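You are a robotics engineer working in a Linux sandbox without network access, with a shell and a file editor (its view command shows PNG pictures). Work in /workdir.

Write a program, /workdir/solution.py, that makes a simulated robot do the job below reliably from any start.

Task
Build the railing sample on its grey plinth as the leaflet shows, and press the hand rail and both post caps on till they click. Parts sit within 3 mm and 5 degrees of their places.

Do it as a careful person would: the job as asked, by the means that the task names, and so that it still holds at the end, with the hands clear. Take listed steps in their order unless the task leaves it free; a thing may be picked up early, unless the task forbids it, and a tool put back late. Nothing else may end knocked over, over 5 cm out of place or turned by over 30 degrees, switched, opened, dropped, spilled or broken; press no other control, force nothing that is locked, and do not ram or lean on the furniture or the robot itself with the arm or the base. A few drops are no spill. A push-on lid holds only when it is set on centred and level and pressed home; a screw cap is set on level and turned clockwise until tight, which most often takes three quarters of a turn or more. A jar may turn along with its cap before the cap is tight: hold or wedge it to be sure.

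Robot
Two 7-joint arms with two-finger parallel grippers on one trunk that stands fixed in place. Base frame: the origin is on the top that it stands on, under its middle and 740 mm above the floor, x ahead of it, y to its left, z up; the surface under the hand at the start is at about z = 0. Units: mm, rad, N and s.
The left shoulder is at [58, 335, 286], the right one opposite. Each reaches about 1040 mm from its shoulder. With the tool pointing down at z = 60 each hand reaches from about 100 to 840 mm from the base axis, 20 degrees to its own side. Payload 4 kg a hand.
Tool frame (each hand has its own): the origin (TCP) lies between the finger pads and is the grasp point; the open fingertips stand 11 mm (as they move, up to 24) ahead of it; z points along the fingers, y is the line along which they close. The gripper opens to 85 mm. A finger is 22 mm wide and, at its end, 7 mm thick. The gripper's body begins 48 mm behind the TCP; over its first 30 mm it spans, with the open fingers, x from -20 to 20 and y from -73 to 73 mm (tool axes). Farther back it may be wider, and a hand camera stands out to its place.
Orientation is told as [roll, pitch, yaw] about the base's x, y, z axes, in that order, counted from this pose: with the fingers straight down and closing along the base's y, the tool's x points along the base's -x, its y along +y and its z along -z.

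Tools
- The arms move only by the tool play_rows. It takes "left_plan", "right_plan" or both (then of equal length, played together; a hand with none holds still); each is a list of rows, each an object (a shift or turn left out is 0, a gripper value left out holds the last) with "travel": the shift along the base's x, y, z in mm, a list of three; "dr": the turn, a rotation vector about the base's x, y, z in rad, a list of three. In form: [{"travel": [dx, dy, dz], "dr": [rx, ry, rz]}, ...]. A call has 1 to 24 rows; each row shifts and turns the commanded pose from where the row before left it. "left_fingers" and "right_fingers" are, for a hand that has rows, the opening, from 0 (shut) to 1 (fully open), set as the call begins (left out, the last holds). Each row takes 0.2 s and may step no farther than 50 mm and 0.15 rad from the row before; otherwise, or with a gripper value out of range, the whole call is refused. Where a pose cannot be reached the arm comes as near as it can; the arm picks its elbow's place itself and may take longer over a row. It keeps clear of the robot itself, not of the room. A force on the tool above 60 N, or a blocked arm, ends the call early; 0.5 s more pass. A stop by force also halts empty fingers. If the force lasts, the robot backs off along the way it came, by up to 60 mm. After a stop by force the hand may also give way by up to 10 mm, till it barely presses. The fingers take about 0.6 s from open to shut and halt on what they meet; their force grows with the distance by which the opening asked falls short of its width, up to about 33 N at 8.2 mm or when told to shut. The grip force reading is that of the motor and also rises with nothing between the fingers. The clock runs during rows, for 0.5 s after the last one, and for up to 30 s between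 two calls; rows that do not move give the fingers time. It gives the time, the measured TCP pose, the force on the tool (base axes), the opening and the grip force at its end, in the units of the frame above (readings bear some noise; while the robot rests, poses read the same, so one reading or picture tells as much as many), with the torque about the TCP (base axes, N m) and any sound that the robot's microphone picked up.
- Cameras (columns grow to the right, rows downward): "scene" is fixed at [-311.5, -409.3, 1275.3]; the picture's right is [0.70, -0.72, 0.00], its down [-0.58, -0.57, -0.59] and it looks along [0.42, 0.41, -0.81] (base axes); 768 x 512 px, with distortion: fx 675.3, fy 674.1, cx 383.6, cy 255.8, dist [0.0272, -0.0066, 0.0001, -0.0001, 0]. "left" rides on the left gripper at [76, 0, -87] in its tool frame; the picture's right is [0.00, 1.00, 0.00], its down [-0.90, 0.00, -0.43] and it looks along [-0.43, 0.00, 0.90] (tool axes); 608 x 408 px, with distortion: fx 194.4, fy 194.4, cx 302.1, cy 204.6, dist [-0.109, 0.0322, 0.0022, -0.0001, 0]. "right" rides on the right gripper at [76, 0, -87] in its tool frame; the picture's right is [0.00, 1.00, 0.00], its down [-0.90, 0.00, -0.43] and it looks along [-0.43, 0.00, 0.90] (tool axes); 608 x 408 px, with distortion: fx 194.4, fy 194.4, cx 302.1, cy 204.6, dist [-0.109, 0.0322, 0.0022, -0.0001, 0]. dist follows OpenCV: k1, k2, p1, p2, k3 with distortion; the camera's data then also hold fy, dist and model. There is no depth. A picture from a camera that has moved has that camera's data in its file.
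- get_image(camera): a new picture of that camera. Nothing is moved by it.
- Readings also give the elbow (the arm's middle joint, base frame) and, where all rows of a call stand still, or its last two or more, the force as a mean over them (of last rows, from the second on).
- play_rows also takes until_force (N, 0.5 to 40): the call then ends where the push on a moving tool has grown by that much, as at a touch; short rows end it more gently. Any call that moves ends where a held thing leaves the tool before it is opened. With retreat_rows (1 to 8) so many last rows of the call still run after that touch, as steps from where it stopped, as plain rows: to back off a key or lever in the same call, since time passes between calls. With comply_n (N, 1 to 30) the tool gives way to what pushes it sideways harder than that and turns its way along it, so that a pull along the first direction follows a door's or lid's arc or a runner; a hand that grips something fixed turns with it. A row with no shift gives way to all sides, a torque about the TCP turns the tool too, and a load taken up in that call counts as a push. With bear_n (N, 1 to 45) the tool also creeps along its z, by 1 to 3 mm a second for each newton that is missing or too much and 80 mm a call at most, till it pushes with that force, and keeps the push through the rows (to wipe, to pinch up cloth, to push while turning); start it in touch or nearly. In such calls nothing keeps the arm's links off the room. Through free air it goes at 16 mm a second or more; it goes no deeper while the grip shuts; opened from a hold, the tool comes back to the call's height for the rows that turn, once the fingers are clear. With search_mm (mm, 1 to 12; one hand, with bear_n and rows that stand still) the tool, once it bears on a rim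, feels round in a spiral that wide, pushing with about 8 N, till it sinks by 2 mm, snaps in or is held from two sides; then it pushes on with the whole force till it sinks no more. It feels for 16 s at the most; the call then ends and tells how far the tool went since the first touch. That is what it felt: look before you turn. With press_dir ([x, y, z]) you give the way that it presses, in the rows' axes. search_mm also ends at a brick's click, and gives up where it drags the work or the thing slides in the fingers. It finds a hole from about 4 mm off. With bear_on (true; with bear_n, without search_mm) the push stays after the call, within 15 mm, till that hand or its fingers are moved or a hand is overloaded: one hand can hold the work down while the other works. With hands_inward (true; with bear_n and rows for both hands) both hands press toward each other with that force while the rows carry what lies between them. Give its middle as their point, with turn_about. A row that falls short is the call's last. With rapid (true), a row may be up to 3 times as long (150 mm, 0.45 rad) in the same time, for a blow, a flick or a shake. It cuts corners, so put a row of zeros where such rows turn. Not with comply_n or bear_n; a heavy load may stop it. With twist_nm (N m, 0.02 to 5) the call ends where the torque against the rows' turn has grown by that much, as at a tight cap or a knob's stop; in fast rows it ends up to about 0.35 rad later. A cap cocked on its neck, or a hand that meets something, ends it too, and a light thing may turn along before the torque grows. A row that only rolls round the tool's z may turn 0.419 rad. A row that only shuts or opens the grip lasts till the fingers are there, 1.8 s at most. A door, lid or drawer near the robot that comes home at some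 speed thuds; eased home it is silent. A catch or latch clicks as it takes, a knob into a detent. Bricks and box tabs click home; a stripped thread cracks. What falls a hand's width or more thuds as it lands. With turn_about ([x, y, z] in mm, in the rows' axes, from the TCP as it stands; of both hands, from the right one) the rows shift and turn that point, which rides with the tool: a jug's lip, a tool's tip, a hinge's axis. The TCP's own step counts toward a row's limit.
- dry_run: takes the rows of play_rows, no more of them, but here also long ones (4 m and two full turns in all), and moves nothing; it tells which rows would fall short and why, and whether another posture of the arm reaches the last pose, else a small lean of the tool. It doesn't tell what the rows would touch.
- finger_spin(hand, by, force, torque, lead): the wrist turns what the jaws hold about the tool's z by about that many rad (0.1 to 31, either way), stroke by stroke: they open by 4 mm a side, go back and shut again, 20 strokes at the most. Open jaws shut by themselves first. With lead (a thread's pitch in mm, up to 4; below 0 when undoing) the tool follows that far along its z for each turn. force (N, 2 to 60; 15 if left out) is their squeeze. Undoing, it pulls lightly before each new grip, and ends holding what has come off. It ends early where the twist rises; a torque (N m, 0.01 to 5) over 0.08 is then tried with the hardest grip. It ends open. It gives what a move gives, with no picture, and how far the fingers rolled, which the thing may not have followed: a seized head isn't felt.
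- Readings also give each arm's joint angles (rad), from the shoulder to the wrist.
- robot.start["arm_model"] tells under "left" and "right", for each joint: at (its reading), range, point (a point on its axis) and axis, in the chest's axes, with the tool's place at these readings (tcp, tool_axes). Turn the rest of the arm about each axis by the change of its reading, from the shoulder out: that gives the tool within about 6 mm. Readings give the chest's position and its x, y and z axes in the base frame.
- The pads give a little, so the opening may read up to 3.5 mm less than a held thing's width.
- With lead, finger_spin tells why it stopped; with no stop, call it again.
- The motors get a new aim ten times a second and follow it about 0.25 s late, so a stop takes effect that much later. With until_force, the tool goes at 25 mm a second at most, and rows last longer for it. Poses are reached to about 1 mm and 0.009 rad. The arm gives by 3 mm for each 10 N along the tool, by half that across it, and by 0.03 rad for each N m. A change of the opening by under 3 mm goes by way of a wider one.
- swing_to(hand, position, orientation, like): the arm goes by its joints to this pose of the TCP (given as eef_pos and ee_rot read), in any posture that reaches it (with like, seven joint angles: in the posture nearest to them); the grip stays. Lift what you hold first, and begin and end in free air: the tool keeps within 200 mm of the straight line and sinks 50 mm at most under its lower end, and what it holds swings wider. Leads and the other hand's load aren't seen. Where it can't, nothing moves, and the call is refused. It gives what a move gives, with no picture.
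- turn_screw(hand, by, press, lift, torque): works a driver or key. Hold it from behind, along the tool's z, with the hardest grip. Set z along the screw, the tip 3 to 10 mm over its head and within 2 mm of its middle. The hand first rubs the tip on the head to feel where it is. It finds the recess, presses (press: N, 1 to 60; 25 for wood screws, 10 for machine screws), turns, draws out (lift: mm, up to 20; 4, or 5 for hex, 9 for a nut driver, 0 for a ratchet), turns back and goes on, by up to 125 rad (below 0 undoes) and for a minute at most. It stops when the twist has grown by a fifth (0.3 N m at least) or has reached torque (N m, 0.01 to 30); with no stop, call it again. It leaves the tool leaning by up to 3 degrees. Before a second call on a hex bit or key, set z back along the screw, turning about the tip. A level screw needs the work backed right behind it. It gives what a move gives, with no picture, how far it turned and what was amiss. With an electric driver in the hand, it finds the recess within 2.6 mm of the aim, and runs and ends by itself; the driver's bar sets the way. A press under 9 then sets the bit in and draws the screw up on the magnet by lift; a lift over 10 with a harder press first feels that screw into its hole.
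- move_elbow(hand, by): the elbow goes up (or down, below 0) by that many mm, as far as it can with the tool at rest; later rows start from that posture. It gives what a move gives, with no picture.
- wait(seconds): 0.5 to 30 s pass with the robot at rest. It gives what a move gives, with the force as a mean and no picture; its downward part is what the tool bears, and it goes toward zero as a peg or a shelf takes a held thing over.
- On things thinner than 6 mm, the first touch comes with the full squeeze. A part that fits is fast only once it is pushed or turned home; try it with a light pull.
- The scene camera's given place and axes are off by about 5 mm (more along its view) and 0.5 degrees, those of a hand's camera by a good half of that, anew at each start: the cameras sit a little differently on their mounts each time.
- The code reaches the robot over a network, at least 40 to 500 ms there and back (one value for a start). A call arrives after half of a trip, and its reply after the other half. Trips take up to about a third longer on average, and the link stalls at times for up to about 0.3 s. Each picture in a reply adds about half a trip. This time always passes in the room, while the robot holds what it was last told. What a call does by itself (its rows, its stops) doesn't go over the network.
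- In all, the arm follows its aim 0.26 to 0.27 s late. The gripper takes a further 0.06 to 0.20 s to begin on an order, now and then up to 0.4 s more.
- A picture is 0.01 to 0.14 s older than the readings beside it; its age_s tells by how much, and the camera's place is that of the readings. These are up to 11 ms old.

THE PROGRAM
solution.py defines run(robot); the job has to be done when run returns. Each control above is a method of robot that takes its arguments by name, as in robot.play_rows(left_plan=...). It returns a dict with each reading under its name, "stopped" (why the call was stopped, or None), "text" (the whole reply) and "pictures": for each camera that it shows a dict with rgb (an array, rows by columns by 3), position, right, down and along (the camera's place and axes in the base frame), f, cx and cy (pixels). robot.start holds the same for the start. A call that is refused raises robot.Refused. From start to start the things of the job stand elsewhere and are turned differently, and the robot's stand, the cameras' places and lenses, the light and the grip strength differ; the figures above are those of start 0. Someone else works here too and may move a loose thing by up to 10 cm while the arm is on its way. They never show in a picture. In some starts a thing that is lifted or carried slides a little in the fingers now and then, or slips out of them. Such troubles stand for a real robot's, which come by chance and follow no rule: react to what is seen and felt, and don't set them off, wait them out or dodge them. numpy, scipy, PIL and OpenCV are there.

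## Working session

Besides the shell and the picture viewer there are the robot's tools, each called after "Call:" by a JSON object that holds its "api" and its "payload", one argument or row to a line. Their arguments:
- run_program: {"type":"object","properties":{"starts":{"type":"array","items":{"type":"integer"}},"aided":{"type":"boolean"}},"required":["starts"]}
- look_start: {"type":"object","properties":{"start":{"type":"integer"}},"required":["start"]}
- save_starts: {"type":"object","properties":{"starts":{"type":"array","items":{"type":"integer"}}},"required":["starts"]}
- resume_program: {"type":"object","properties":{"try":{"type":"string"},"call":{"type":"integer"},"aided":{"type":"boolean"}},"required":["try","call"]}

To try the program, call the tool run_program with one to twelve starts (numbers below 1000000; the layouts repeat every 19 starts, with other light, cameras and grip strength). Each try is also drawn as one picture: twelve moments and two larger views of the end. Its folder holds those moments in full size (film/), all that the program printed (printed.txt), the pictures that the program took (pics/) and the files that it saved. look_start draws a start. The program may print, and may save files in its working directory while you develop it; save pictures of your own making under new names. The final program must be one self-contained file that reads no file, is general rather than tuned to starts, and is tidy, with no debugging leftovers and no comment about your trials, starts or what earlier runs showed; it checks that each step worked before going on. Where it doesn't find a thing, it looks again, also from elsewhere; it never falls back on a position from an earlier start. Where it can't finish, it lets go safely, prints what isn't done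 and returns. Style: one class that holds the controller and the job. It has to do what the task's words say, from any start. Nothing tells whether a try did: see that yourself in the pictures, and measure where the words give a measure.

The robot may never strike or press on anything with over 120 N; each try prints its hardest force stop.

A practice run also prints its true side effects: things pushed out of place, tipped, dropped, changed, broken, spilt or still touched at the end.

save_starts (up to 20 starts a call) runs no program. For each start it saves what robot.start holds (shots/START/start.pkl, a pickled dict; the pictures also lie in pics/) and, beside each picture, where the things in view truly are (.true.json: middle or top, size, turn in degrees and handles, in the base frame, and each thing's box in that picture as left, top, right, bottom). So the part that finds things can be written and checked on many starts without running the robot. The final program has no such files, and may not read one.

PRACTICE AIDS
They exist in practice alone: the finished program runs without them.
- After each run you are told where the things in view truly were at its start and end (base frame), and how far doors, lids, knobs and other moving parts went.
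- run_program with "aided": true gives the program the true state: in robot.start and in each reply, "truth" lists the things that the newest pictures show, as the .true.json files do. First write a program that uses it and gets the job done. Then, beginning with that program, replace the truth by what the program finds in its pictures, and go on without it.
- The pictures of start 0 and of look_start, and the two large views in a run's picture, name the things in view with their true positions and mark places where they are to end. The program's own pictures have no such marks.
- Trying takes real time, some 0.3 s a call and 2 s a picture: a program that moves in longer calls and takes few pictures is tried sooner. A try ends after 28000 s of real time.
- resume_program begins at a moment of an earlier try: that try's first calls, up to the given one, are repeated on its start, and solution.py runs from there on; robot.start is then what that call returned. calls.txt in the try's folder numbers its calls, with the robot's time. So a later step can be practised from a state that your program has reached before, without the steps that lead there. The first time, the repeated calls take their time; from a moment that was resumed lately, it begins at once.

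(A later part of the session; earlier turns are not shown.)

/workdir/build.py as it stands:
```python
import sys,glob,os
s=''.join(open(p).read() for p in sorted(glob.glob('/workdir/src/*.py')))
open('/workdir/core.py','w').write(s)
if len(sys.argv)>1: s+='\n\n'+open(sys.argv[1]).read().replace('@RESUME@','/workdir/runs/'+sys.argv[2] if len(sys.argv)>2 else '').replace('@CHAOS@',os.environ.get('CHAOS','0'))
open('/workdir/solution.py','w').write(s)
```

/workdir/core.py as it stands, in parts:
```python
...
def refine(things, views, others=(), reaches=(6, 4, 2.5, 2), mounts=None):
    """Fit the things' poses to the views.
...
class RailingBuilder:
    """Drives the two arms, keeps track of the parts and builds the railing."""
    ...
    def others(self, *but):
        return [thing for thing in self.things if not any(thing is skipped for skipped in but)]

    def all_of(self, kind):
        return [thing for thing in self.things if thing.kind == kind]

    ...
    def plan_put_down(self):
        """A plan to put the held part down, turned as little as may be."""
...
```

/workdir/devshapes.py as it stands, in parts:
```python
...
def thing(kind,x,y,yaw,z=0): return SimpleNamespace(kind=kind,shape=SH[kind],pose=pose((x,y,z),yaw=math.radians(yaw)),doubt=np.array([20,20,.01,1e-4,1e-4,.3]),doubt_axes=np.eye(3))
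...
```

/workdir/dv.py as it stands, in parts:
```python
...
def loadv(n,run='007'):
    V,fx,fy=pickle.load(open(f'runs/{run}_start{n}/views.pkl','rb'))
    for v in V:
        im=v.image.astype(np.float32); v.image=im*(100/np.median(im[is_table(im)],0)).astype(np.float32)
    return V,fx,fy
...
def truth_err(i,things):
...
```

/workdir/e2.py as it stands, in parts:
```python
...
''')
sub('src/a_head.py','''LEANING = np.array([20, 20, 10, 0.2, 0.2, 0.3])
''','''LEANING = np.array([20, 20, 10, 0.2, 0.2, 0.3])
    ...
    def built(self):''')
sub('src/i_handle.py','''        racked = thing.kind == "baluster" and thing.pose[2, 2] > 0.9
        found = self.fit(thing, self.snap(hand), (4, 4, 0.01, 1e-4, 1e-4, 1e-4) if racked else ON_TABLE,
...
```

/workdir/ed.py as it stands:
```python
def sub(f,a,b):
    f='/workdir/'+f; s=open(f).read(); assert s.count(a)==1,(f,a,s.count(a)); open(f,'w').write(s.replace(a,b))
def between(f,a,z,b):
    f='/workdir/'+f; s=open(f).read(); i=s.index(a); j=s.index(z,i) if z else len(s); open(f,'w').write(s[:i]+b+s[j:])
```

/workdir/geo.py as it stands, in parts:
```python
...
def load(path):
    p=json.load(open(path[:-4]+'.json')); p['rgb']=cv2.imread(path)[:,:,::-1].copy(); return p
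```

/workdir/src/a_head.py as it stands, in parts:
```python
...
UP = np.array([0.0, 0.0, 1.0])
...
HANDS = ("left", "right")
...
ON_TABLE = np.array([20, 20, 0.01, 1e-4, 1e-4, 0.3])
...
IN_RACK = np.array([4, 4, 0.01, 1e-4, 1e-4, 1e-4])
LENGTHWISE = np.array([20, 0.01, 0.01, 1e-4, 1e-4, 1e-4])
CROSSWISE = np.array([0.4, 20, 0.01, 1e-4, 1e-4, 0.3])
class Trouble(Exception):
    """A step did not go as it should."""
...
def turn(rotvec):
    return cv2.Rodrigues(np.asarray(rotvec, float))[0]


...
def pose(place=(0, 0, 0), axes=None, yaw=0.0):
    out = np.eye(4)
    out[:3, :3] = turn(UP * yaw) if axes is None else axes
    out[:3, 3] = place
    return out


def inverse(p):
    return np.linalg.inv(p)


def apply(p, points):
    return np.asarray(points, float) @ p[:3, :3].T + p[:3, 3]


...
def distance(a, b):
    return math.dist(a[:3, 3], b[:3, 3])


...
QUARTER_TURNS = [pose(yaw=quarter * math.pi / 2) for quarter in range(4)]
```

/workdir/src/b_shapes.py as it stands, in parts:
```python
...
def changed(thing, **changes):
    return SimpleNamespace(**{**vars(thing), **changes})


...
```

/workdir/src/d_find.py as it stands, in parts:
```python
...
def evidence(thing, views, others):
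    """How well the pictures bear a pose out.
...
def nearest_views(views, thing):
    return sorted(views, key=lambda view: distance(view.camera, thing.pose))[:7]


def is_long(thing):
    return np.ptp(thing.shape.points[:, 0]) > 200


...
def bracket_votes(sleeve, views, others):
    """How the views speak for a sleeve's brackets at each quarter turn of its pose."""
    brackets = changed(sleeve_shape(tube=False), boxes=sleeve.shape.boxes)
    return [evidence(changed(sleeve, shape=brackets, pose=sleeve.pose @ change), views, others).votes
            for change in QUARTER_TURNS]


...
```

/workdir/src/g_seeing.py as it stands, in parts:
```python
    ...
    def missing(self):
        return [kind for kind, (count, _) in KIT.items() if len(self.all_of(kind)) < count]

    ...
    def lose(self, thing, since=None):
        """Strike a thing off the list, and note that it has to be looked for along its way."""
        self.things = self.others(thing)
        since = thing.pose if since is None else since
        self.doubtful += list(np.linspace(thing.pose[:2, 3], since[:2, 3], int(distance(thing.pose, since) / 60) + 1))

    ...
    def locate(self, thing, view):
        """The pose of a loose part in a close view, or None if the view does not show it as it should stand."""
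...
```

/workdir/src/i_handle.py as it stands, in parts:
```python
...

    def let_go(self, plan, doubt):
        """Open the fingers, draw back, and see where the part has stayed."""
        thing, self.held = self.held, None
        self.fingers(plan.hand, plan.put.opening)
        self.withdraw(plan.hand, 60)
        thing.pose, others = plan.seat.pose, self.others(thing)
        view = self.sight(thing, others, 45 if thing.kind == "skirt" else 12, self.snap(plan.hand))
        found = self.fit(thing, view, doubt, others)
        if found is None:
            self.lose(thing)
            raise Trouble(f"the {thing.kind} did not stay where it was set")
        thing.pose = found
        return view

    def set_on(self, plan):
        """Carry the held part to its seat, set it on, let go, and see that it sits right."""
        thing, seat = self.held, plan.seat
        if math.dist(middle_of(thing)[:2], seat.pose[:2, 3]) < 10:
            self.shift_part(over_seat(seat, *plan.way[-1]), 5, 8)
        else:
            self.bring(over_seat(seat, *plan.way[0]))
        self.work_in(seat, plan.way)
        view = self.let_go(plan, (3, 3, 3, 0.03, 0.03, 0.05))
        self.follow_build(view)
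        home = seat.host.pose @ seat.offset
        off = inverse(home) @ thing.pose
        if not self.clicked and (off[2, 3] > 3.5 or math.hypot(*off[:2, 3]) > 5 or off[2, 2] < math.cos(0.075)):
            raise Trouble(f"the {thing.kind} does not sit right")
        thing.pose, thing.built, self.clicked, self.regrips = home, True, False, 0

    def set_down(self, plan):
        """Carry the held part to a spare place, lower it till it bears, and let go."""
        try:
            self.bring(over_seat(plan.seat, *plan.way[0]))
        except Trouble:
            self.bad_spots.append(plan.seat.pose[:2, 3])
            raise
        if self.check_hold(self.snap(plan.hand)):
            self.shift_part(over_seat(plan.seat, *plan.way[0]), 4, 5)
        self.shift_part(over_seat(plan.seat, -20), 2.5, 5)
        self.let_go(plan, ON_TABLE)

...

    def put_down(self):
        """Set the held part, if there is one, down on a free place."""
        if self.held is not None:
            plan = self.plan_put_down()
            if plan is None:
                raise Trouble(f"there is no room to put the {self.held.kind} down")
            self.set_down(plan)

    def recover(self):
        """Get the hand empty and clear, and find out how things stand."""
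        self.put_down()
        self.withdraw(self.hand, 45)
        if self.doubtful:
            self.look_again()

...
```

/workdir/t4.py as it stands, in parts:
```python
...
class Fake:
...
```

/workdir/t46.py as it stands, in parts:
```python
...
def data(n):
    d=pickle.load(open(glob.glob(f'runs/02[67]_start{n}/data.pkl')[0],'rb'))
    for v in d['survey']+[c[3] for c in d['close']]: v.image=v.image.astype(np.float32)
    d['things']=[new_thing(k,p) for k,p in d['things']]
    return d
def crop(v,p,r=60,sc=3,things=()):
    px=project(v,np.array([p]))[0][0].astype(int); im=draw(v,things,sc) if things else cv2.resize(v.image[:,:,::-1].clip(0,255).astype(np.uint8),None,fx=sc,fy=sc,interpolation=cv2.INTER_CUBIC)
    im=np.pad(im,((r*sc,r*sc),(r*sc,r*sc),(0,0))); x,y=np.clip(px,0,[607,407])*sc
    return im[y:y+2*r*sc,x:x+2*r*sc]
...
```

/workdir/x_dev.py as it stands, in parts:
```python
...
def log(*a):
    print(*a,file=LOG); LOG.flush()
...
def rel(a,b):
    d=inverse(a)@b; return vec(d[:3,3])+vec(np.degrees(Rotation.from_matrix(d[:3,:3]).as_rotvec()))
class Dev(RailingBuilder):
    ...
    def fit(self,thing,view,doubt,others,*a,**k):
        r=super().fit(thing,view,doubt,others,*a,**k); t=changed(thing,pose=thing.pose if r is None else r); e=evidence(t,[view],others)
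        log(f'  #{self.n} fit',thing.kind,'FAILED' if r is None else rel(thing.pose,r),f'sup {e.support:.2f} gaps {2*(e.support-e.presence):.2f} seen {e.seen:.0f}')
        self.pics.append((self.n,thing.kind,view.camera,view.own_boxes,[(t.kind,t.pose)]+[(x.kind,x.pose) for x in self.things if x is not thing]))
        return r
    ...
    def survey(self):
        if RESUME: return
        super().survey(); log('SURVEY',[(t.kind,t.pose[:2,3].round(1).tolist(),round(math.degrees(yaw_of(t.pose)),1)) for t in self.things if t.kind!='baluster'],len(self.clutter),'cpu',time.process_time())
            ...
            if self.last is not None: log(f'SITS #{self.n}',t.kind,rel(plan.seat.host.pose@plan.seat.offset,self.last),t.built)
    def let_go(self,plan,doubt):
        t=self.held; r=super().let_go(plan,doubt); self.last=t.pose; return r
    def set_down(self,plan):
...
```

```bash
cd /workdir; cat > e3.py <<'E'
from ed import *
sub('src/i_handle.py','''    def let_go(self, plan, doubt):''','''    def let_go(self, plan):''')
sub('src/i_handle.py','''        found = self.fit(thing, view, doubt, others)
        if found is None:
            self.lose(thing)
''','''        found = self.fit(thing, view, IN_SEAT, others) if plan.seat.host else self.locate(thing, view)
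        if found is None:
            self.lose(thing)
''')
sub('src/i_handle.py','''self.let_go(plan, (3, 3, 3, 0.03, 0.03, 0.05))''','''self.let_go(plan)''')
sub('src/i_handle.py','''self.let_go(plan, ON_TABLE)''','''self.let_go(plan)''')
sub('src/a_head.py','''LENGTHWISE =''','''IN_SEAT = np.array([3, 3, 3, 0.03, 0.03, 0.05])
LENGTHWISE =''')
sub('src/i_handle.py','''        if not self.clicked and (off[2, 3] > 3.5 or math.hypot(*off[:2, 3]) > 5 or off[2, 2] < math.cos(0.075)):
''','''        if not (self.clicked or -5 < off[2, 3] < 3.5 and math.hypot(*off[:2, 3]) < 5 and off[2, 2] > math.cos(0.075)):
''')
between('src/i_handle.py','    def put_down(self):','    def recover(','''    def put_down(self):
        """Set the held part, if there is one, down on a free place; a rail is then to be measured anew."""
        if thing := self.held:
            plan = self.plan_put_down()
            if plan is None:
                raise Trouble(f"there is no room to put the {thing.kind} down")
            self.set_down(plan)
            if is_long(thing):
                self.lose(thing)

''')
sub('x_dev.py','''    def let_go(self,plan,doubt):
        t=self.held; r=super().let_go(plan,doubt)''','''    def locate(self,thing,view):
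        r=super().locate(thing,view); log(f'LOCATE #{self.n}',thing.kind,None if r is None else rel(thing.pose,r),np.round(bracket_votes(changed(thing,pose=thing.pose if r is None else r),[view],self.others(thing)),1) if thing.kind=='sleeve' else ''); return r
    def let_go(self,plan):
        t=self.held; r=super().let_go(plan)''')
E
python e3.py; python build.py x_dev.py
cat > t52.py <<'E'
from t46 import *
import importlib,types
cv2.setNumThreads(1)
def mod(d):
    m=types.ModuleType(d); exec(''.join(open(p).read() for p in sorted(glob.glob(f'/workdir/{d}/*.py'))),vars(m)); return m
M=mod(sys.argv[1])
for n in map(int,sys.argv[2:]):
    b=M.RailingBuilder(Fake(n)); rng=np.random.default_rng(n)
    if n>20:
        V=data(n)['survey']; mt={h:pose(rng.normal(size=3)*[1.5,1.5,3],turn(rng.normal(size=3)*0.003)) for h in HANDS}
        for v in V: v.camera=v.camera@mt[v.hand]
    else: V=loadv(n)[0]
    b.views=V; rounds=[]; b.sweep=lambda *a:(rounds.append(1),[])[1]; b.slide=lambda *a,**k:None
    t=time.process_time(); b.survey(); t=time.process_time()-t
    sup=[M.evidence(x,sorted(V,key=lambda v:distance(v.camera,x.pose))[:7],b.others(x)).support for x in b.things if x.kind!='baluster']
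    E=truth_err(n,b.things); err=[d for k,d,a in E if d<20]
    print(n,len(V),'rounds',len(rounds),f'{t:.0f}s sup {np.mean(sup):.2f} min {min(sup):.2f} err {np.sqrt(np.mean(np.square(err))):.2f}',[e for e in E if e[1]>3 or abs(e[2])>3],b.missing(),*[(k,t.pose[:2,3].round(1)) for k in ('leaflet','hand rail','rack') for t in b.all_of(k)],len(b.clutter),flush=True)
E
(python t52.py src 0 2 6 7 8 10 11 16 67 69 76 77 78 79 80 81 > v/a.txt 2>&1 &  python t52.py src_v7 0 2 6 7 8 10 11 16 67 69 76 77 78 79 80 81 > v/b.txt 2>&1; wait); paste -d'\n' v/a.txt v/b.txt
```

```text
0 14 rounds 1 35s sup 0.80 min 0.73 err 0.71 [] [] ('leaflet', array([572.1, 509.3])) ('hand rail', array([340.8, 635.9])) ('rack', array([321.7, -67.5])) 11
0 14 rounds 1 33s sup 0.80 min 0.73 err 0.71 [] [] ('leaflet', array([572.1, 509.3])) ('hand rail', array([340.8, 635.9])) ('rack', array([321.7, -67.5])) 11
2 14 rounds 1 33s sup 0.84 min 0.69 err 0.60 [] [] ('leaflet', array([622.1, 359.8])) ('hand rail', array([376.4, 462.6])) ('rack', array([ 343. , -293.1])) 11
2 14 rounds 1 32s sup 0.84 min 0.69 err 0.60 [] [] ('leaflet', array([622.1, 359.8])) ('hand rail', array([376.4, 462.6])) ('rack', array([ 343. , -293.1])) 11
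6 14 rounds 1 28s sup 0.80 min 0.69 err 0.48 [] [] ('leaflet', array([621.7, 759.7])) ('hand rail', array([365.4, 888.7])) ('rack', array([512.9,  85. ])) 11
6 14 rounds 1 27s sup 0.80 min 0.69 err 0.47 [] [] ('leaflet', array([621.7, 759.7])) ('hand rail', array([365.4, 888.7])) ('rack', array([512.9,  85. ])) 11
7 14 rounds 1 32s sup 0.86 min 0.73 err 0.93 [] [] ('leaflet', array([627.4, 239.7])) ('hand rail', array([295.6, 403.1])) ('rack', array([ 373.9, -370.2])) 12
7 14 rounds 1 32s sup 0.86 min 0.73 err 0.91 [] [] ('leaflet', array([627.4, 239.7])) ('hand rail', array([295.6, 403.1])) ('rack', array([ 374. , -370.2])) 12
8 14 rounds 1 35s sup 0.82 min 0.69 err 0.47 [] [] ('leaflet', array([624.3, 395.2])) ('hand rail', array([369.3, 598.9])) ('rack', array([ 386.1, -175.8])) 15
8 14 rounds 1 31s sup 0.82 min 0.69 err 0.48 [] [] ('leaflet', array([624.3, 395.2])) ('hand rail', array([369.3, 598.9])) ('rack', array([ 386.1, -175.8])) 15
10 14 rounds 1 32s sup 0.84 min 0.72 err 0.63 [] [] ('leaflet', array([622.8, 460.2])) ('hand rail', array([261.3, 622.7])) ('rack', array([ 477.7, -237.4])) 10
10 14 rounds 1 31s sup 0.84 min 0.72 err 0.63 [] [] ('leaflet', array([622.8, 460.2])) ('hand rail', array([261.3, 622.7])) ('rack', array([ 477.7, -237.4])) 10
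11 14 rounds 1 29s sup 0.82 min 0.71 err 0.74 [] [] ('leaflet', array([629.5, 359.1])) ('hand rail', array([365.3, 458. ])) ('rack', array([ 408. , -286.8])) 11
11 14 rounds 1 27s sup 0.82 min 0.71 err 0.74 [] [] ('leaflet', array([629.5, 359. ])) ('hand rail', array([365.3, 458. ])) ('rack', array([ 408. , -286.8])) 11
16 14 rounds 1 31s sup 0.82 min 0.69 err 0.57 [] [] ('leaflet', array([572. , 209.6])) ('hand rail', array([343. , 352.8])) ('rack', array([ 325.7, -491.7])) 13
16 14 rounds 1 32s sup 0.82 min 0.70 err 0.57 [] [] ('leaflet', array([572. , 209.6])) ('hand rail', array([342.9, 352.8])) ('rack', array([ 325.7, -491.7])) 13
67 12 rounds 1 32s sup 0.84 min 0.66 err 0.80 [] [] ('leaflet', array([622.7, 459.6])) ('hand rail', array([261.8, 622.6])) ('rack', array([ 476.9, -238.2])) 9
67 12 rounds 1 29s sup 0.84 min 0.66 err 0.80 [] [] ('leaflet', array([622.7, 459.6])) ('hand rail', array([261.8, 622.6])) ('rack', array([ 476.9, -238.2])) 9
69 12 rounds 1 33s sup 0.81 min 0.70 err 0.51 [] [] ('leaflet', array([572.2, 610. ])) ('hand rail', array([340. , 742.9])) ('rack', array([404.8, -78.5])) 13
69 12 rounds 1 33s sup 0.81 min 0.70 err 0.51 [] [] ('leaflet', array([572.2, 610. ])) ('hand rail', array([340. , 742.9])) ('rack', array([404.8, -78.5])) 13
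76 12 rounds 1 31s sup 0.82 min 0.73 err 0.71 [] [] ('leaflet', array([572. , 509.9])) ('hand rail', array([340.4, 636.3])) ('rack', array([321.4, -66.8])) 11
76 12 rounds 1 32s sup 0.82 min 0.73 err 0.71 [] [] ('leaflet', array([572. , 509.9])) ('hand rail', array([340.4, 636.4])) ('rack', array([321.4, -66.8])) 11
77 12 rounds 1 37s sup 0.83 min 0.70 err 0.48 [] [] ('leaflet', array([622.1, 409.9])) ('hand rail', array([371.7, 501.7])) ('rack', array([ 312.1, -235.5])) 13
77 12 rounds 1 36s sup 0.83 min 0.70 err 0.48 [] [] ('leaflet', array([622.1, 409.9])) ('hand rail', array([371.7, 501.7])) ('rack', array([ 312.1, -235.5])) 13
78 12 rounds 1 39s sup 0.84 min 0.69 err 0.56 [] [] ('leaflet', array([622.5, 359.8])) ('hand rail', array([376.5, 463.1])) ('rack', array([ 342.3, -293. ])) 11
78 12 rounds 1 36s sup 0.84 min 0.69 err 0.56 [] [] ('leaflet', array([622.5, 359.8])) ('hand rail', array([376.5, 463.1])) ('rack', array([ 342.2, -293. ])) 11
79 12 rounds 1 35s sup 0.80 min 0.66 err 0.41 [] [] ('leaflet', array([622.1, 409.8])) ('hand rail', array([370.6, 531.1])) ('rack', array([ 362. , -290.6])) 13
79 12 rounds 1 33s sup 0.80 min 0.66 err 0.40 [] [] ('leaflet', array([622.1, 409.8])) ('hand rail', array([370.6, 531.1])) ('rack', array([ 362. , -290.6])) 13
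80 12 rounds 1 37s sup 0.82 min 0.70 err 0.64 [] [] ('leaflet', array([621.9, 459.9])) ('hand rail', array([335.6, 544.4])) ('rack', array([ 390.3, -200.5])) 12
80 12 rounds 1 36s sup 0.82 min 0.70 err 0.63 [] [] ('leaflet', array([621.9, 459.9])) ('hand rail', array([335.6, 544.4])) ('rack', array([ 390.3, -200.5])) 12
81 12 rounds 1 37s sup 0.83 min 0.71 err 0.61 [] [] ('leaflet', array([623.8, 346.5])) ('hand rail', array([374.2, 488.8])) ('rack', array([ 342.2, -357.6])) 11
81 12 rounds 1 35s sup 0.83 min 0.71 err 0.60 [] [] ('leaflet', array([623.8, 346.5])) ('hand rail', array([374.2, 488.8])) ('rack', array([ 342.2, -357.6])) 11
```

```bash
cd /workdir; cat > t53.py <<'E'
from t46 import *
print([t['name'] for t in json.load(open(f'/workdir/shots/3/pics/000_scene.true.json'))['things']])
d=data(79); s=[t for t in d['things'] if t.kind=='hand rail'][0]; others=[t for t in d['things'] if t is not s]
V=nearest_views(d['survey'],s)
for v in V:
    t=changed(s); refine([t],[v],others); print(v.hand,apply(inverse(s.pose),v.camera[:3,3]),(inverse(s.pose)@t.pose)[:2,3],evidence(s,[v],others).support,evidence(t,[v],others).support)
for c in d['close']:
    if c[1]=='hand rail': print(c[3].hand,apply(inverse(s.pose),c[3].camera[:3,3]))
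ims=[crop(v,apply(s.pose,UP*20),80,4,[s]) for v in V[:4]]
cv2.imwrite('v/m.png',np.vstack([np.hstack(ims[:2]),np.hstack(ims[2:])]))
E
python t53.py
```

```text
['post skirt', 'post sleeve', 'foot block', 'amber post light', 'post skirt', 'post sleeve', 'foot block', 'amber post light', 'thick bottom rail', 'silver top rail', 'black baluster', 'black baluster', 'black baluster', 'black baluster', 'black baluster', 'black baluster']
left [-98.71 -29.95 416.27] [-0.29 -0.26] 0.7220356326214644 0.7506300835353364
left [138.54 104.37 416.86] [ 1.96 -0.37] 0.6976172294888525 0.8153417613051869
left [-211.53  171.46  416.76] [-0.05  0.41] 0.5229408475290962 0.5825467574171938
left [ 27.14 302.81 416.56] [-0.15 -1.61] 0.687326270269454 0.7582125994934354
left [-130.91  407.46  448.56] [-0.14 -1.17] 0.676232606084432 0.7508650378317411
left [-323.52  371.49  416.16] [-0.   -0.01] 0.6574727531640973 0.6564955414009854
left [-85.66 501.24 416.55] [-0.4  -1.14] 0.71840969928892 0.7721948208400481
left [ 74.79  -0.97 205.57]
left [108.79  -0.6  171.76]
left [ 41.77  -1.96 226.87]
```

View /workdir/v/m.png

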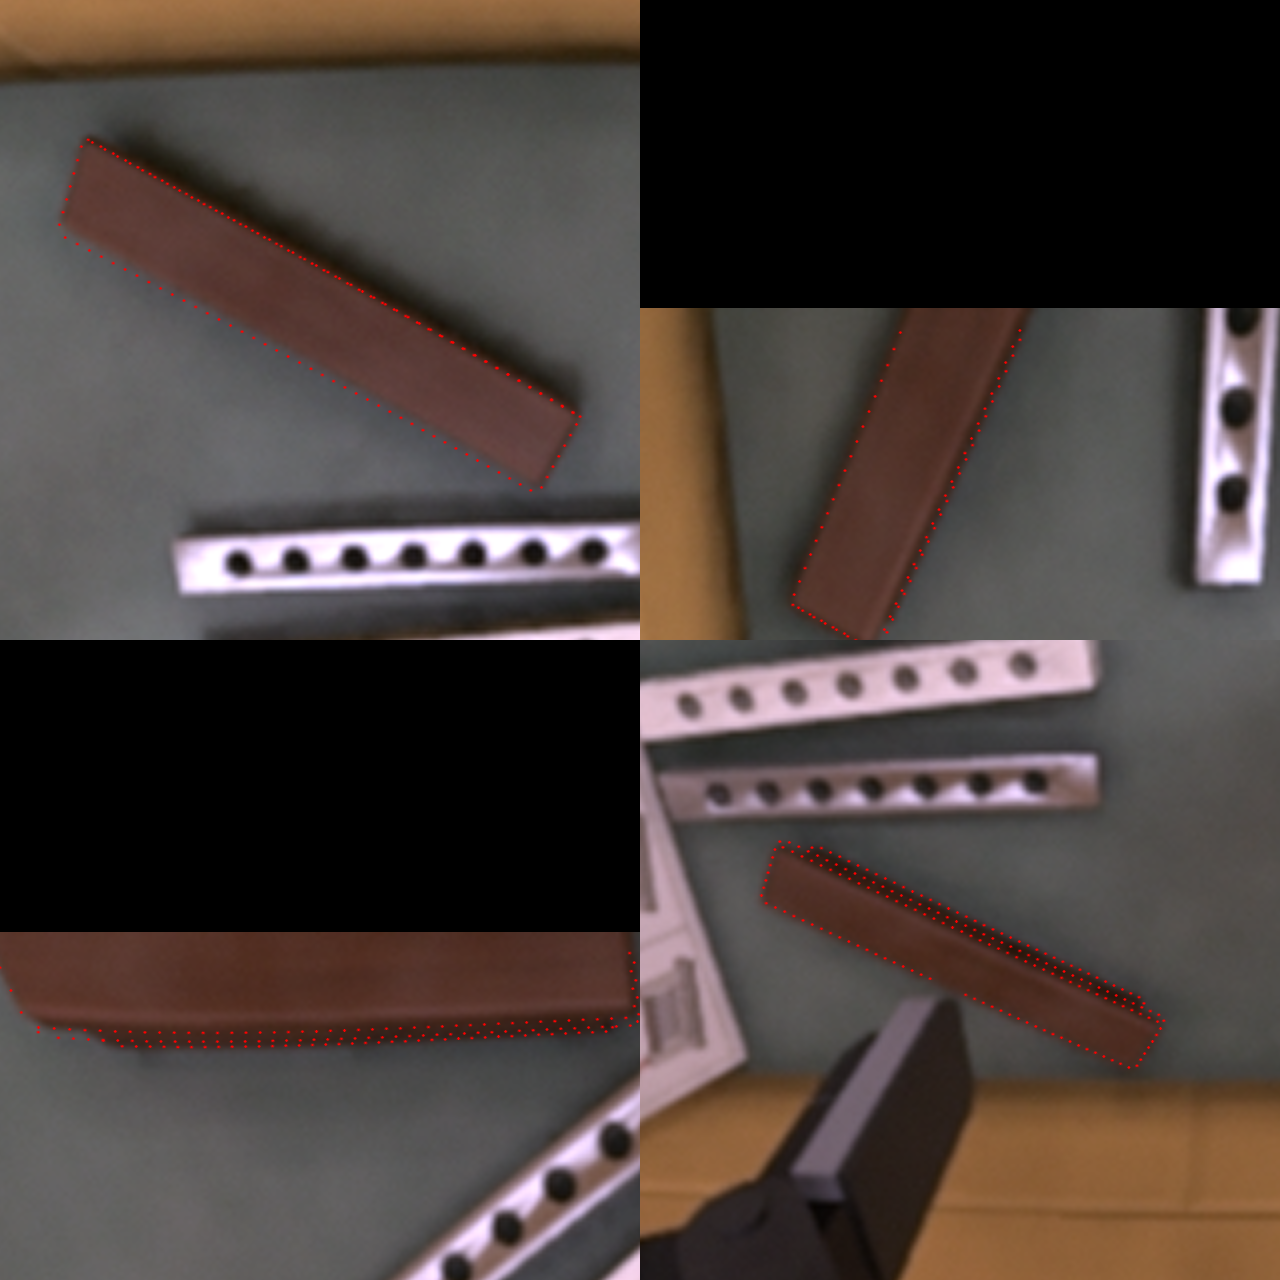

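```bash
cd /workdir; cat > t54.py <<'E'
from t46 import *
b=RailingBuilder.__new__(RailingBuilder)
for n in (69,67,76,77,78,79,80,81):
    d=data(n); b.things=d['things']; s=b.all_of('hand rail')[0]; true=s.pose
    for c in d['close']:
        if c[1]=='hand rail':
            out=[]
            for sh in ((0,0),(4,0),(-12,3),(30,0),(-60,-3),(0,8),(10,25)):
                s.pose=true@pose((*sh,0)); t=time.time(); f=b.locate(s,c[3]); out.append(None if f is None else (inverse(true)@f)[:2,3].round(1).tolist())
            print(n,c[0],*out,round(time.time()-t,1))
        elif c[0]=='pick':
            t=[t for t in b.all_of('sleeve') if distance(t.pose,c[2])<1][0]; p=t.pose; out=[]
            for q in QUARTER_TURNS:
                t.pose=p@q; f=b.locate(t,c[3]); out.append(f is not None)
            t.pose=p; print(n,'sleeve',out,np.round(bracket_votes(changed(t,pose=b.locate(t,c[3])),[c[3]],b.others(t)),1))
E
python t54.py
```

```text
69 sleeve [True, True, False, False] [-0.   2.7 -4.6 -4. ]
69 sleeve [True, False, True, False] [ 3.5 -3.6 -0.  -3.4]
69 0 [0.1, -1.2] [0.2, -1.1] [0.2, -1.1] [0.2, -1.2] [0.3, -1.2] [0.1, 0.3] None 0.0
69 -0.4 [-0.1, -1.2] [4.0, -1.2] [-12.0, -1.3] [-1.0, -1.2] [-9.4, -1.3] [-0.0, 0.6] None 0.0
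69 0.3 [-0.0, -1.3] [-0.1, -1.3] [-0.1, -1.3] [-0.1, -1.2] [-0.1, -1.3] [-0.0, 0.4] None 0.0
67 sleeve [True, True, False, False] [ 1.9 -0.  -3.8 -2.3]
67 sleeve [True, False, False, True] [ 2.1 -2.6 -3.8 -0. ]
76 sleeve [True, False, False, False] [-0.  -4.  -5.7 -2.6]
76 sleeve [True, False, False, True] [ 2.9 -5.2 -3.1 -0. ]
76 0 [0.3, 1.0] [0.7, 1.0] [0.7, 1.0] [0.7, 1.0] [0.7, 1.0] [0.3, 1.0] None 0.0
76 -0.4 [0.1, 1.5] [4.0, 1.5] [9.1, 1.7] [9.4, 1.6] [9.1, 1.6] [0.1, 1.7] None 0.0
76 0.3 [0.3, 1.5] [0.7, 1.5] [0.7, 1.5] [0.7, 1.5] [0.7, 1.5] [0.3, 1.5] None 0.0
77 sleeve [True, False, False, True] [ 3.2 -4.5 -3.5 -0. ]
77 sleeve [True, False, False, True] [ 3.5 -3.9 -2.5 -0. ]
77 0 [0.2, 2.0] [0.4, 2.0] [0.4, 2.0] [0.4, 2.0] [0.4, 2.0] [0.2, 2.0] None 0.0
77 -0.4 [0.1, 2.1] [0.5, 2.0] [0.5, 2.1] [0.5, 2.1] [0.5, 2.0] [0.1, 2.1] None 0.0
77 0.3 [0.0, 2.1] [0.1, 2.1] [0.1, 2.1] [0.1, 2.1] [0.1, 2.0] [0.0, 2.1] None 0.0
78 sleeve [True, False, True, False] [-0.  -4.7 -0.9 -4.5]
78 sleeve [True, False, False, False] [-0.  -2.5 -3.5 -3.6]
78 0 [-0.2, -1.1] [-0.4, -1.1] [-0.4, -1.1] [-0.4, -1.1] [-0.4, -1.1] [-0.2, 1.6] None 0.0
78 -0.4 [0.1, -1.2] [3.9, -1.2] [0.8, -1.2] [0.8, -1.2] [0.8, -1.2] [0.0, 1.5] None 0.0
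78 0.3 [-0.1, -1.1] [-0.2, -1.1] [-0.2, -1.1] [-0.2, -1.1] [-0.2, -1.1] [-0.1, 1.6] None 0.0
79 sleeve [True, False, True, False] [ 6.  -3.4 -0.  -3.1]
79 sleeve [True, False, True, False] [ 2.7 -3.6 -0.  -4.2]
79 0 [0.1, -2.7] [0.2, -2.7] [0.3, -2.7] [0.3, -2.7] [0.2, -2.7] None None 0.0
79 -0.4 [-0.0, -2.8] [4.0, -2.8] [-12.0, -1.8] [-0.3, -2.8] [-0.3, -2.8] None None 0.0
79 0.3 [0.2, -3.0] [0.4, -3.0] [0.4, -1.7] [0.4, -3.0] [0.4, -3.0] None None 0.0
80 sleeve [True, True, True, False] [ 5.1 -1.1 -0.  -3.8]
80 sleeve [True, False, False, False] [-0.  -3.4 -3.4 -1.7]
80 0 [0.1, -1.4] [0.3, -1.4] [0.2, -1.4] [0.3, -1.4] [0.3, -1.4] None None 0.0
80 -0.4 [-0.0, -1.3] [4.0, -1.3] [-0.4, -1.3] [-0.4, -1.3] [-0.3, -1.3] None None 0.0
80 0.3 [0.2, -1.3] [0.4, -1.3] [0.4, -1.3] [0.4, -1.3] [0.4, -1.4] None None 0.0
81 sleeve [True, True, False, False] [ 3.4 -0.  -3.3 -4.3]
81 sleeve [True, False, True, False] [ 5.3 -3.6 -0.  -2.8]
81 0 [-0.0, 0.5] [1.6, 0.5] [1.6, 0.5] [-0.1, 0.5] [1.6, 0.5] [-0.0, 0.5] None 0.0
```

```bash
cd /workdir; rm -rf src_v8; cp -r src src_v8; python build.py x_dev.py; python -m pyflakes core.py 2>&1 | head; awk 'length>120' core.py | head
```

```text
python3.13: No module named pyflakes
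```

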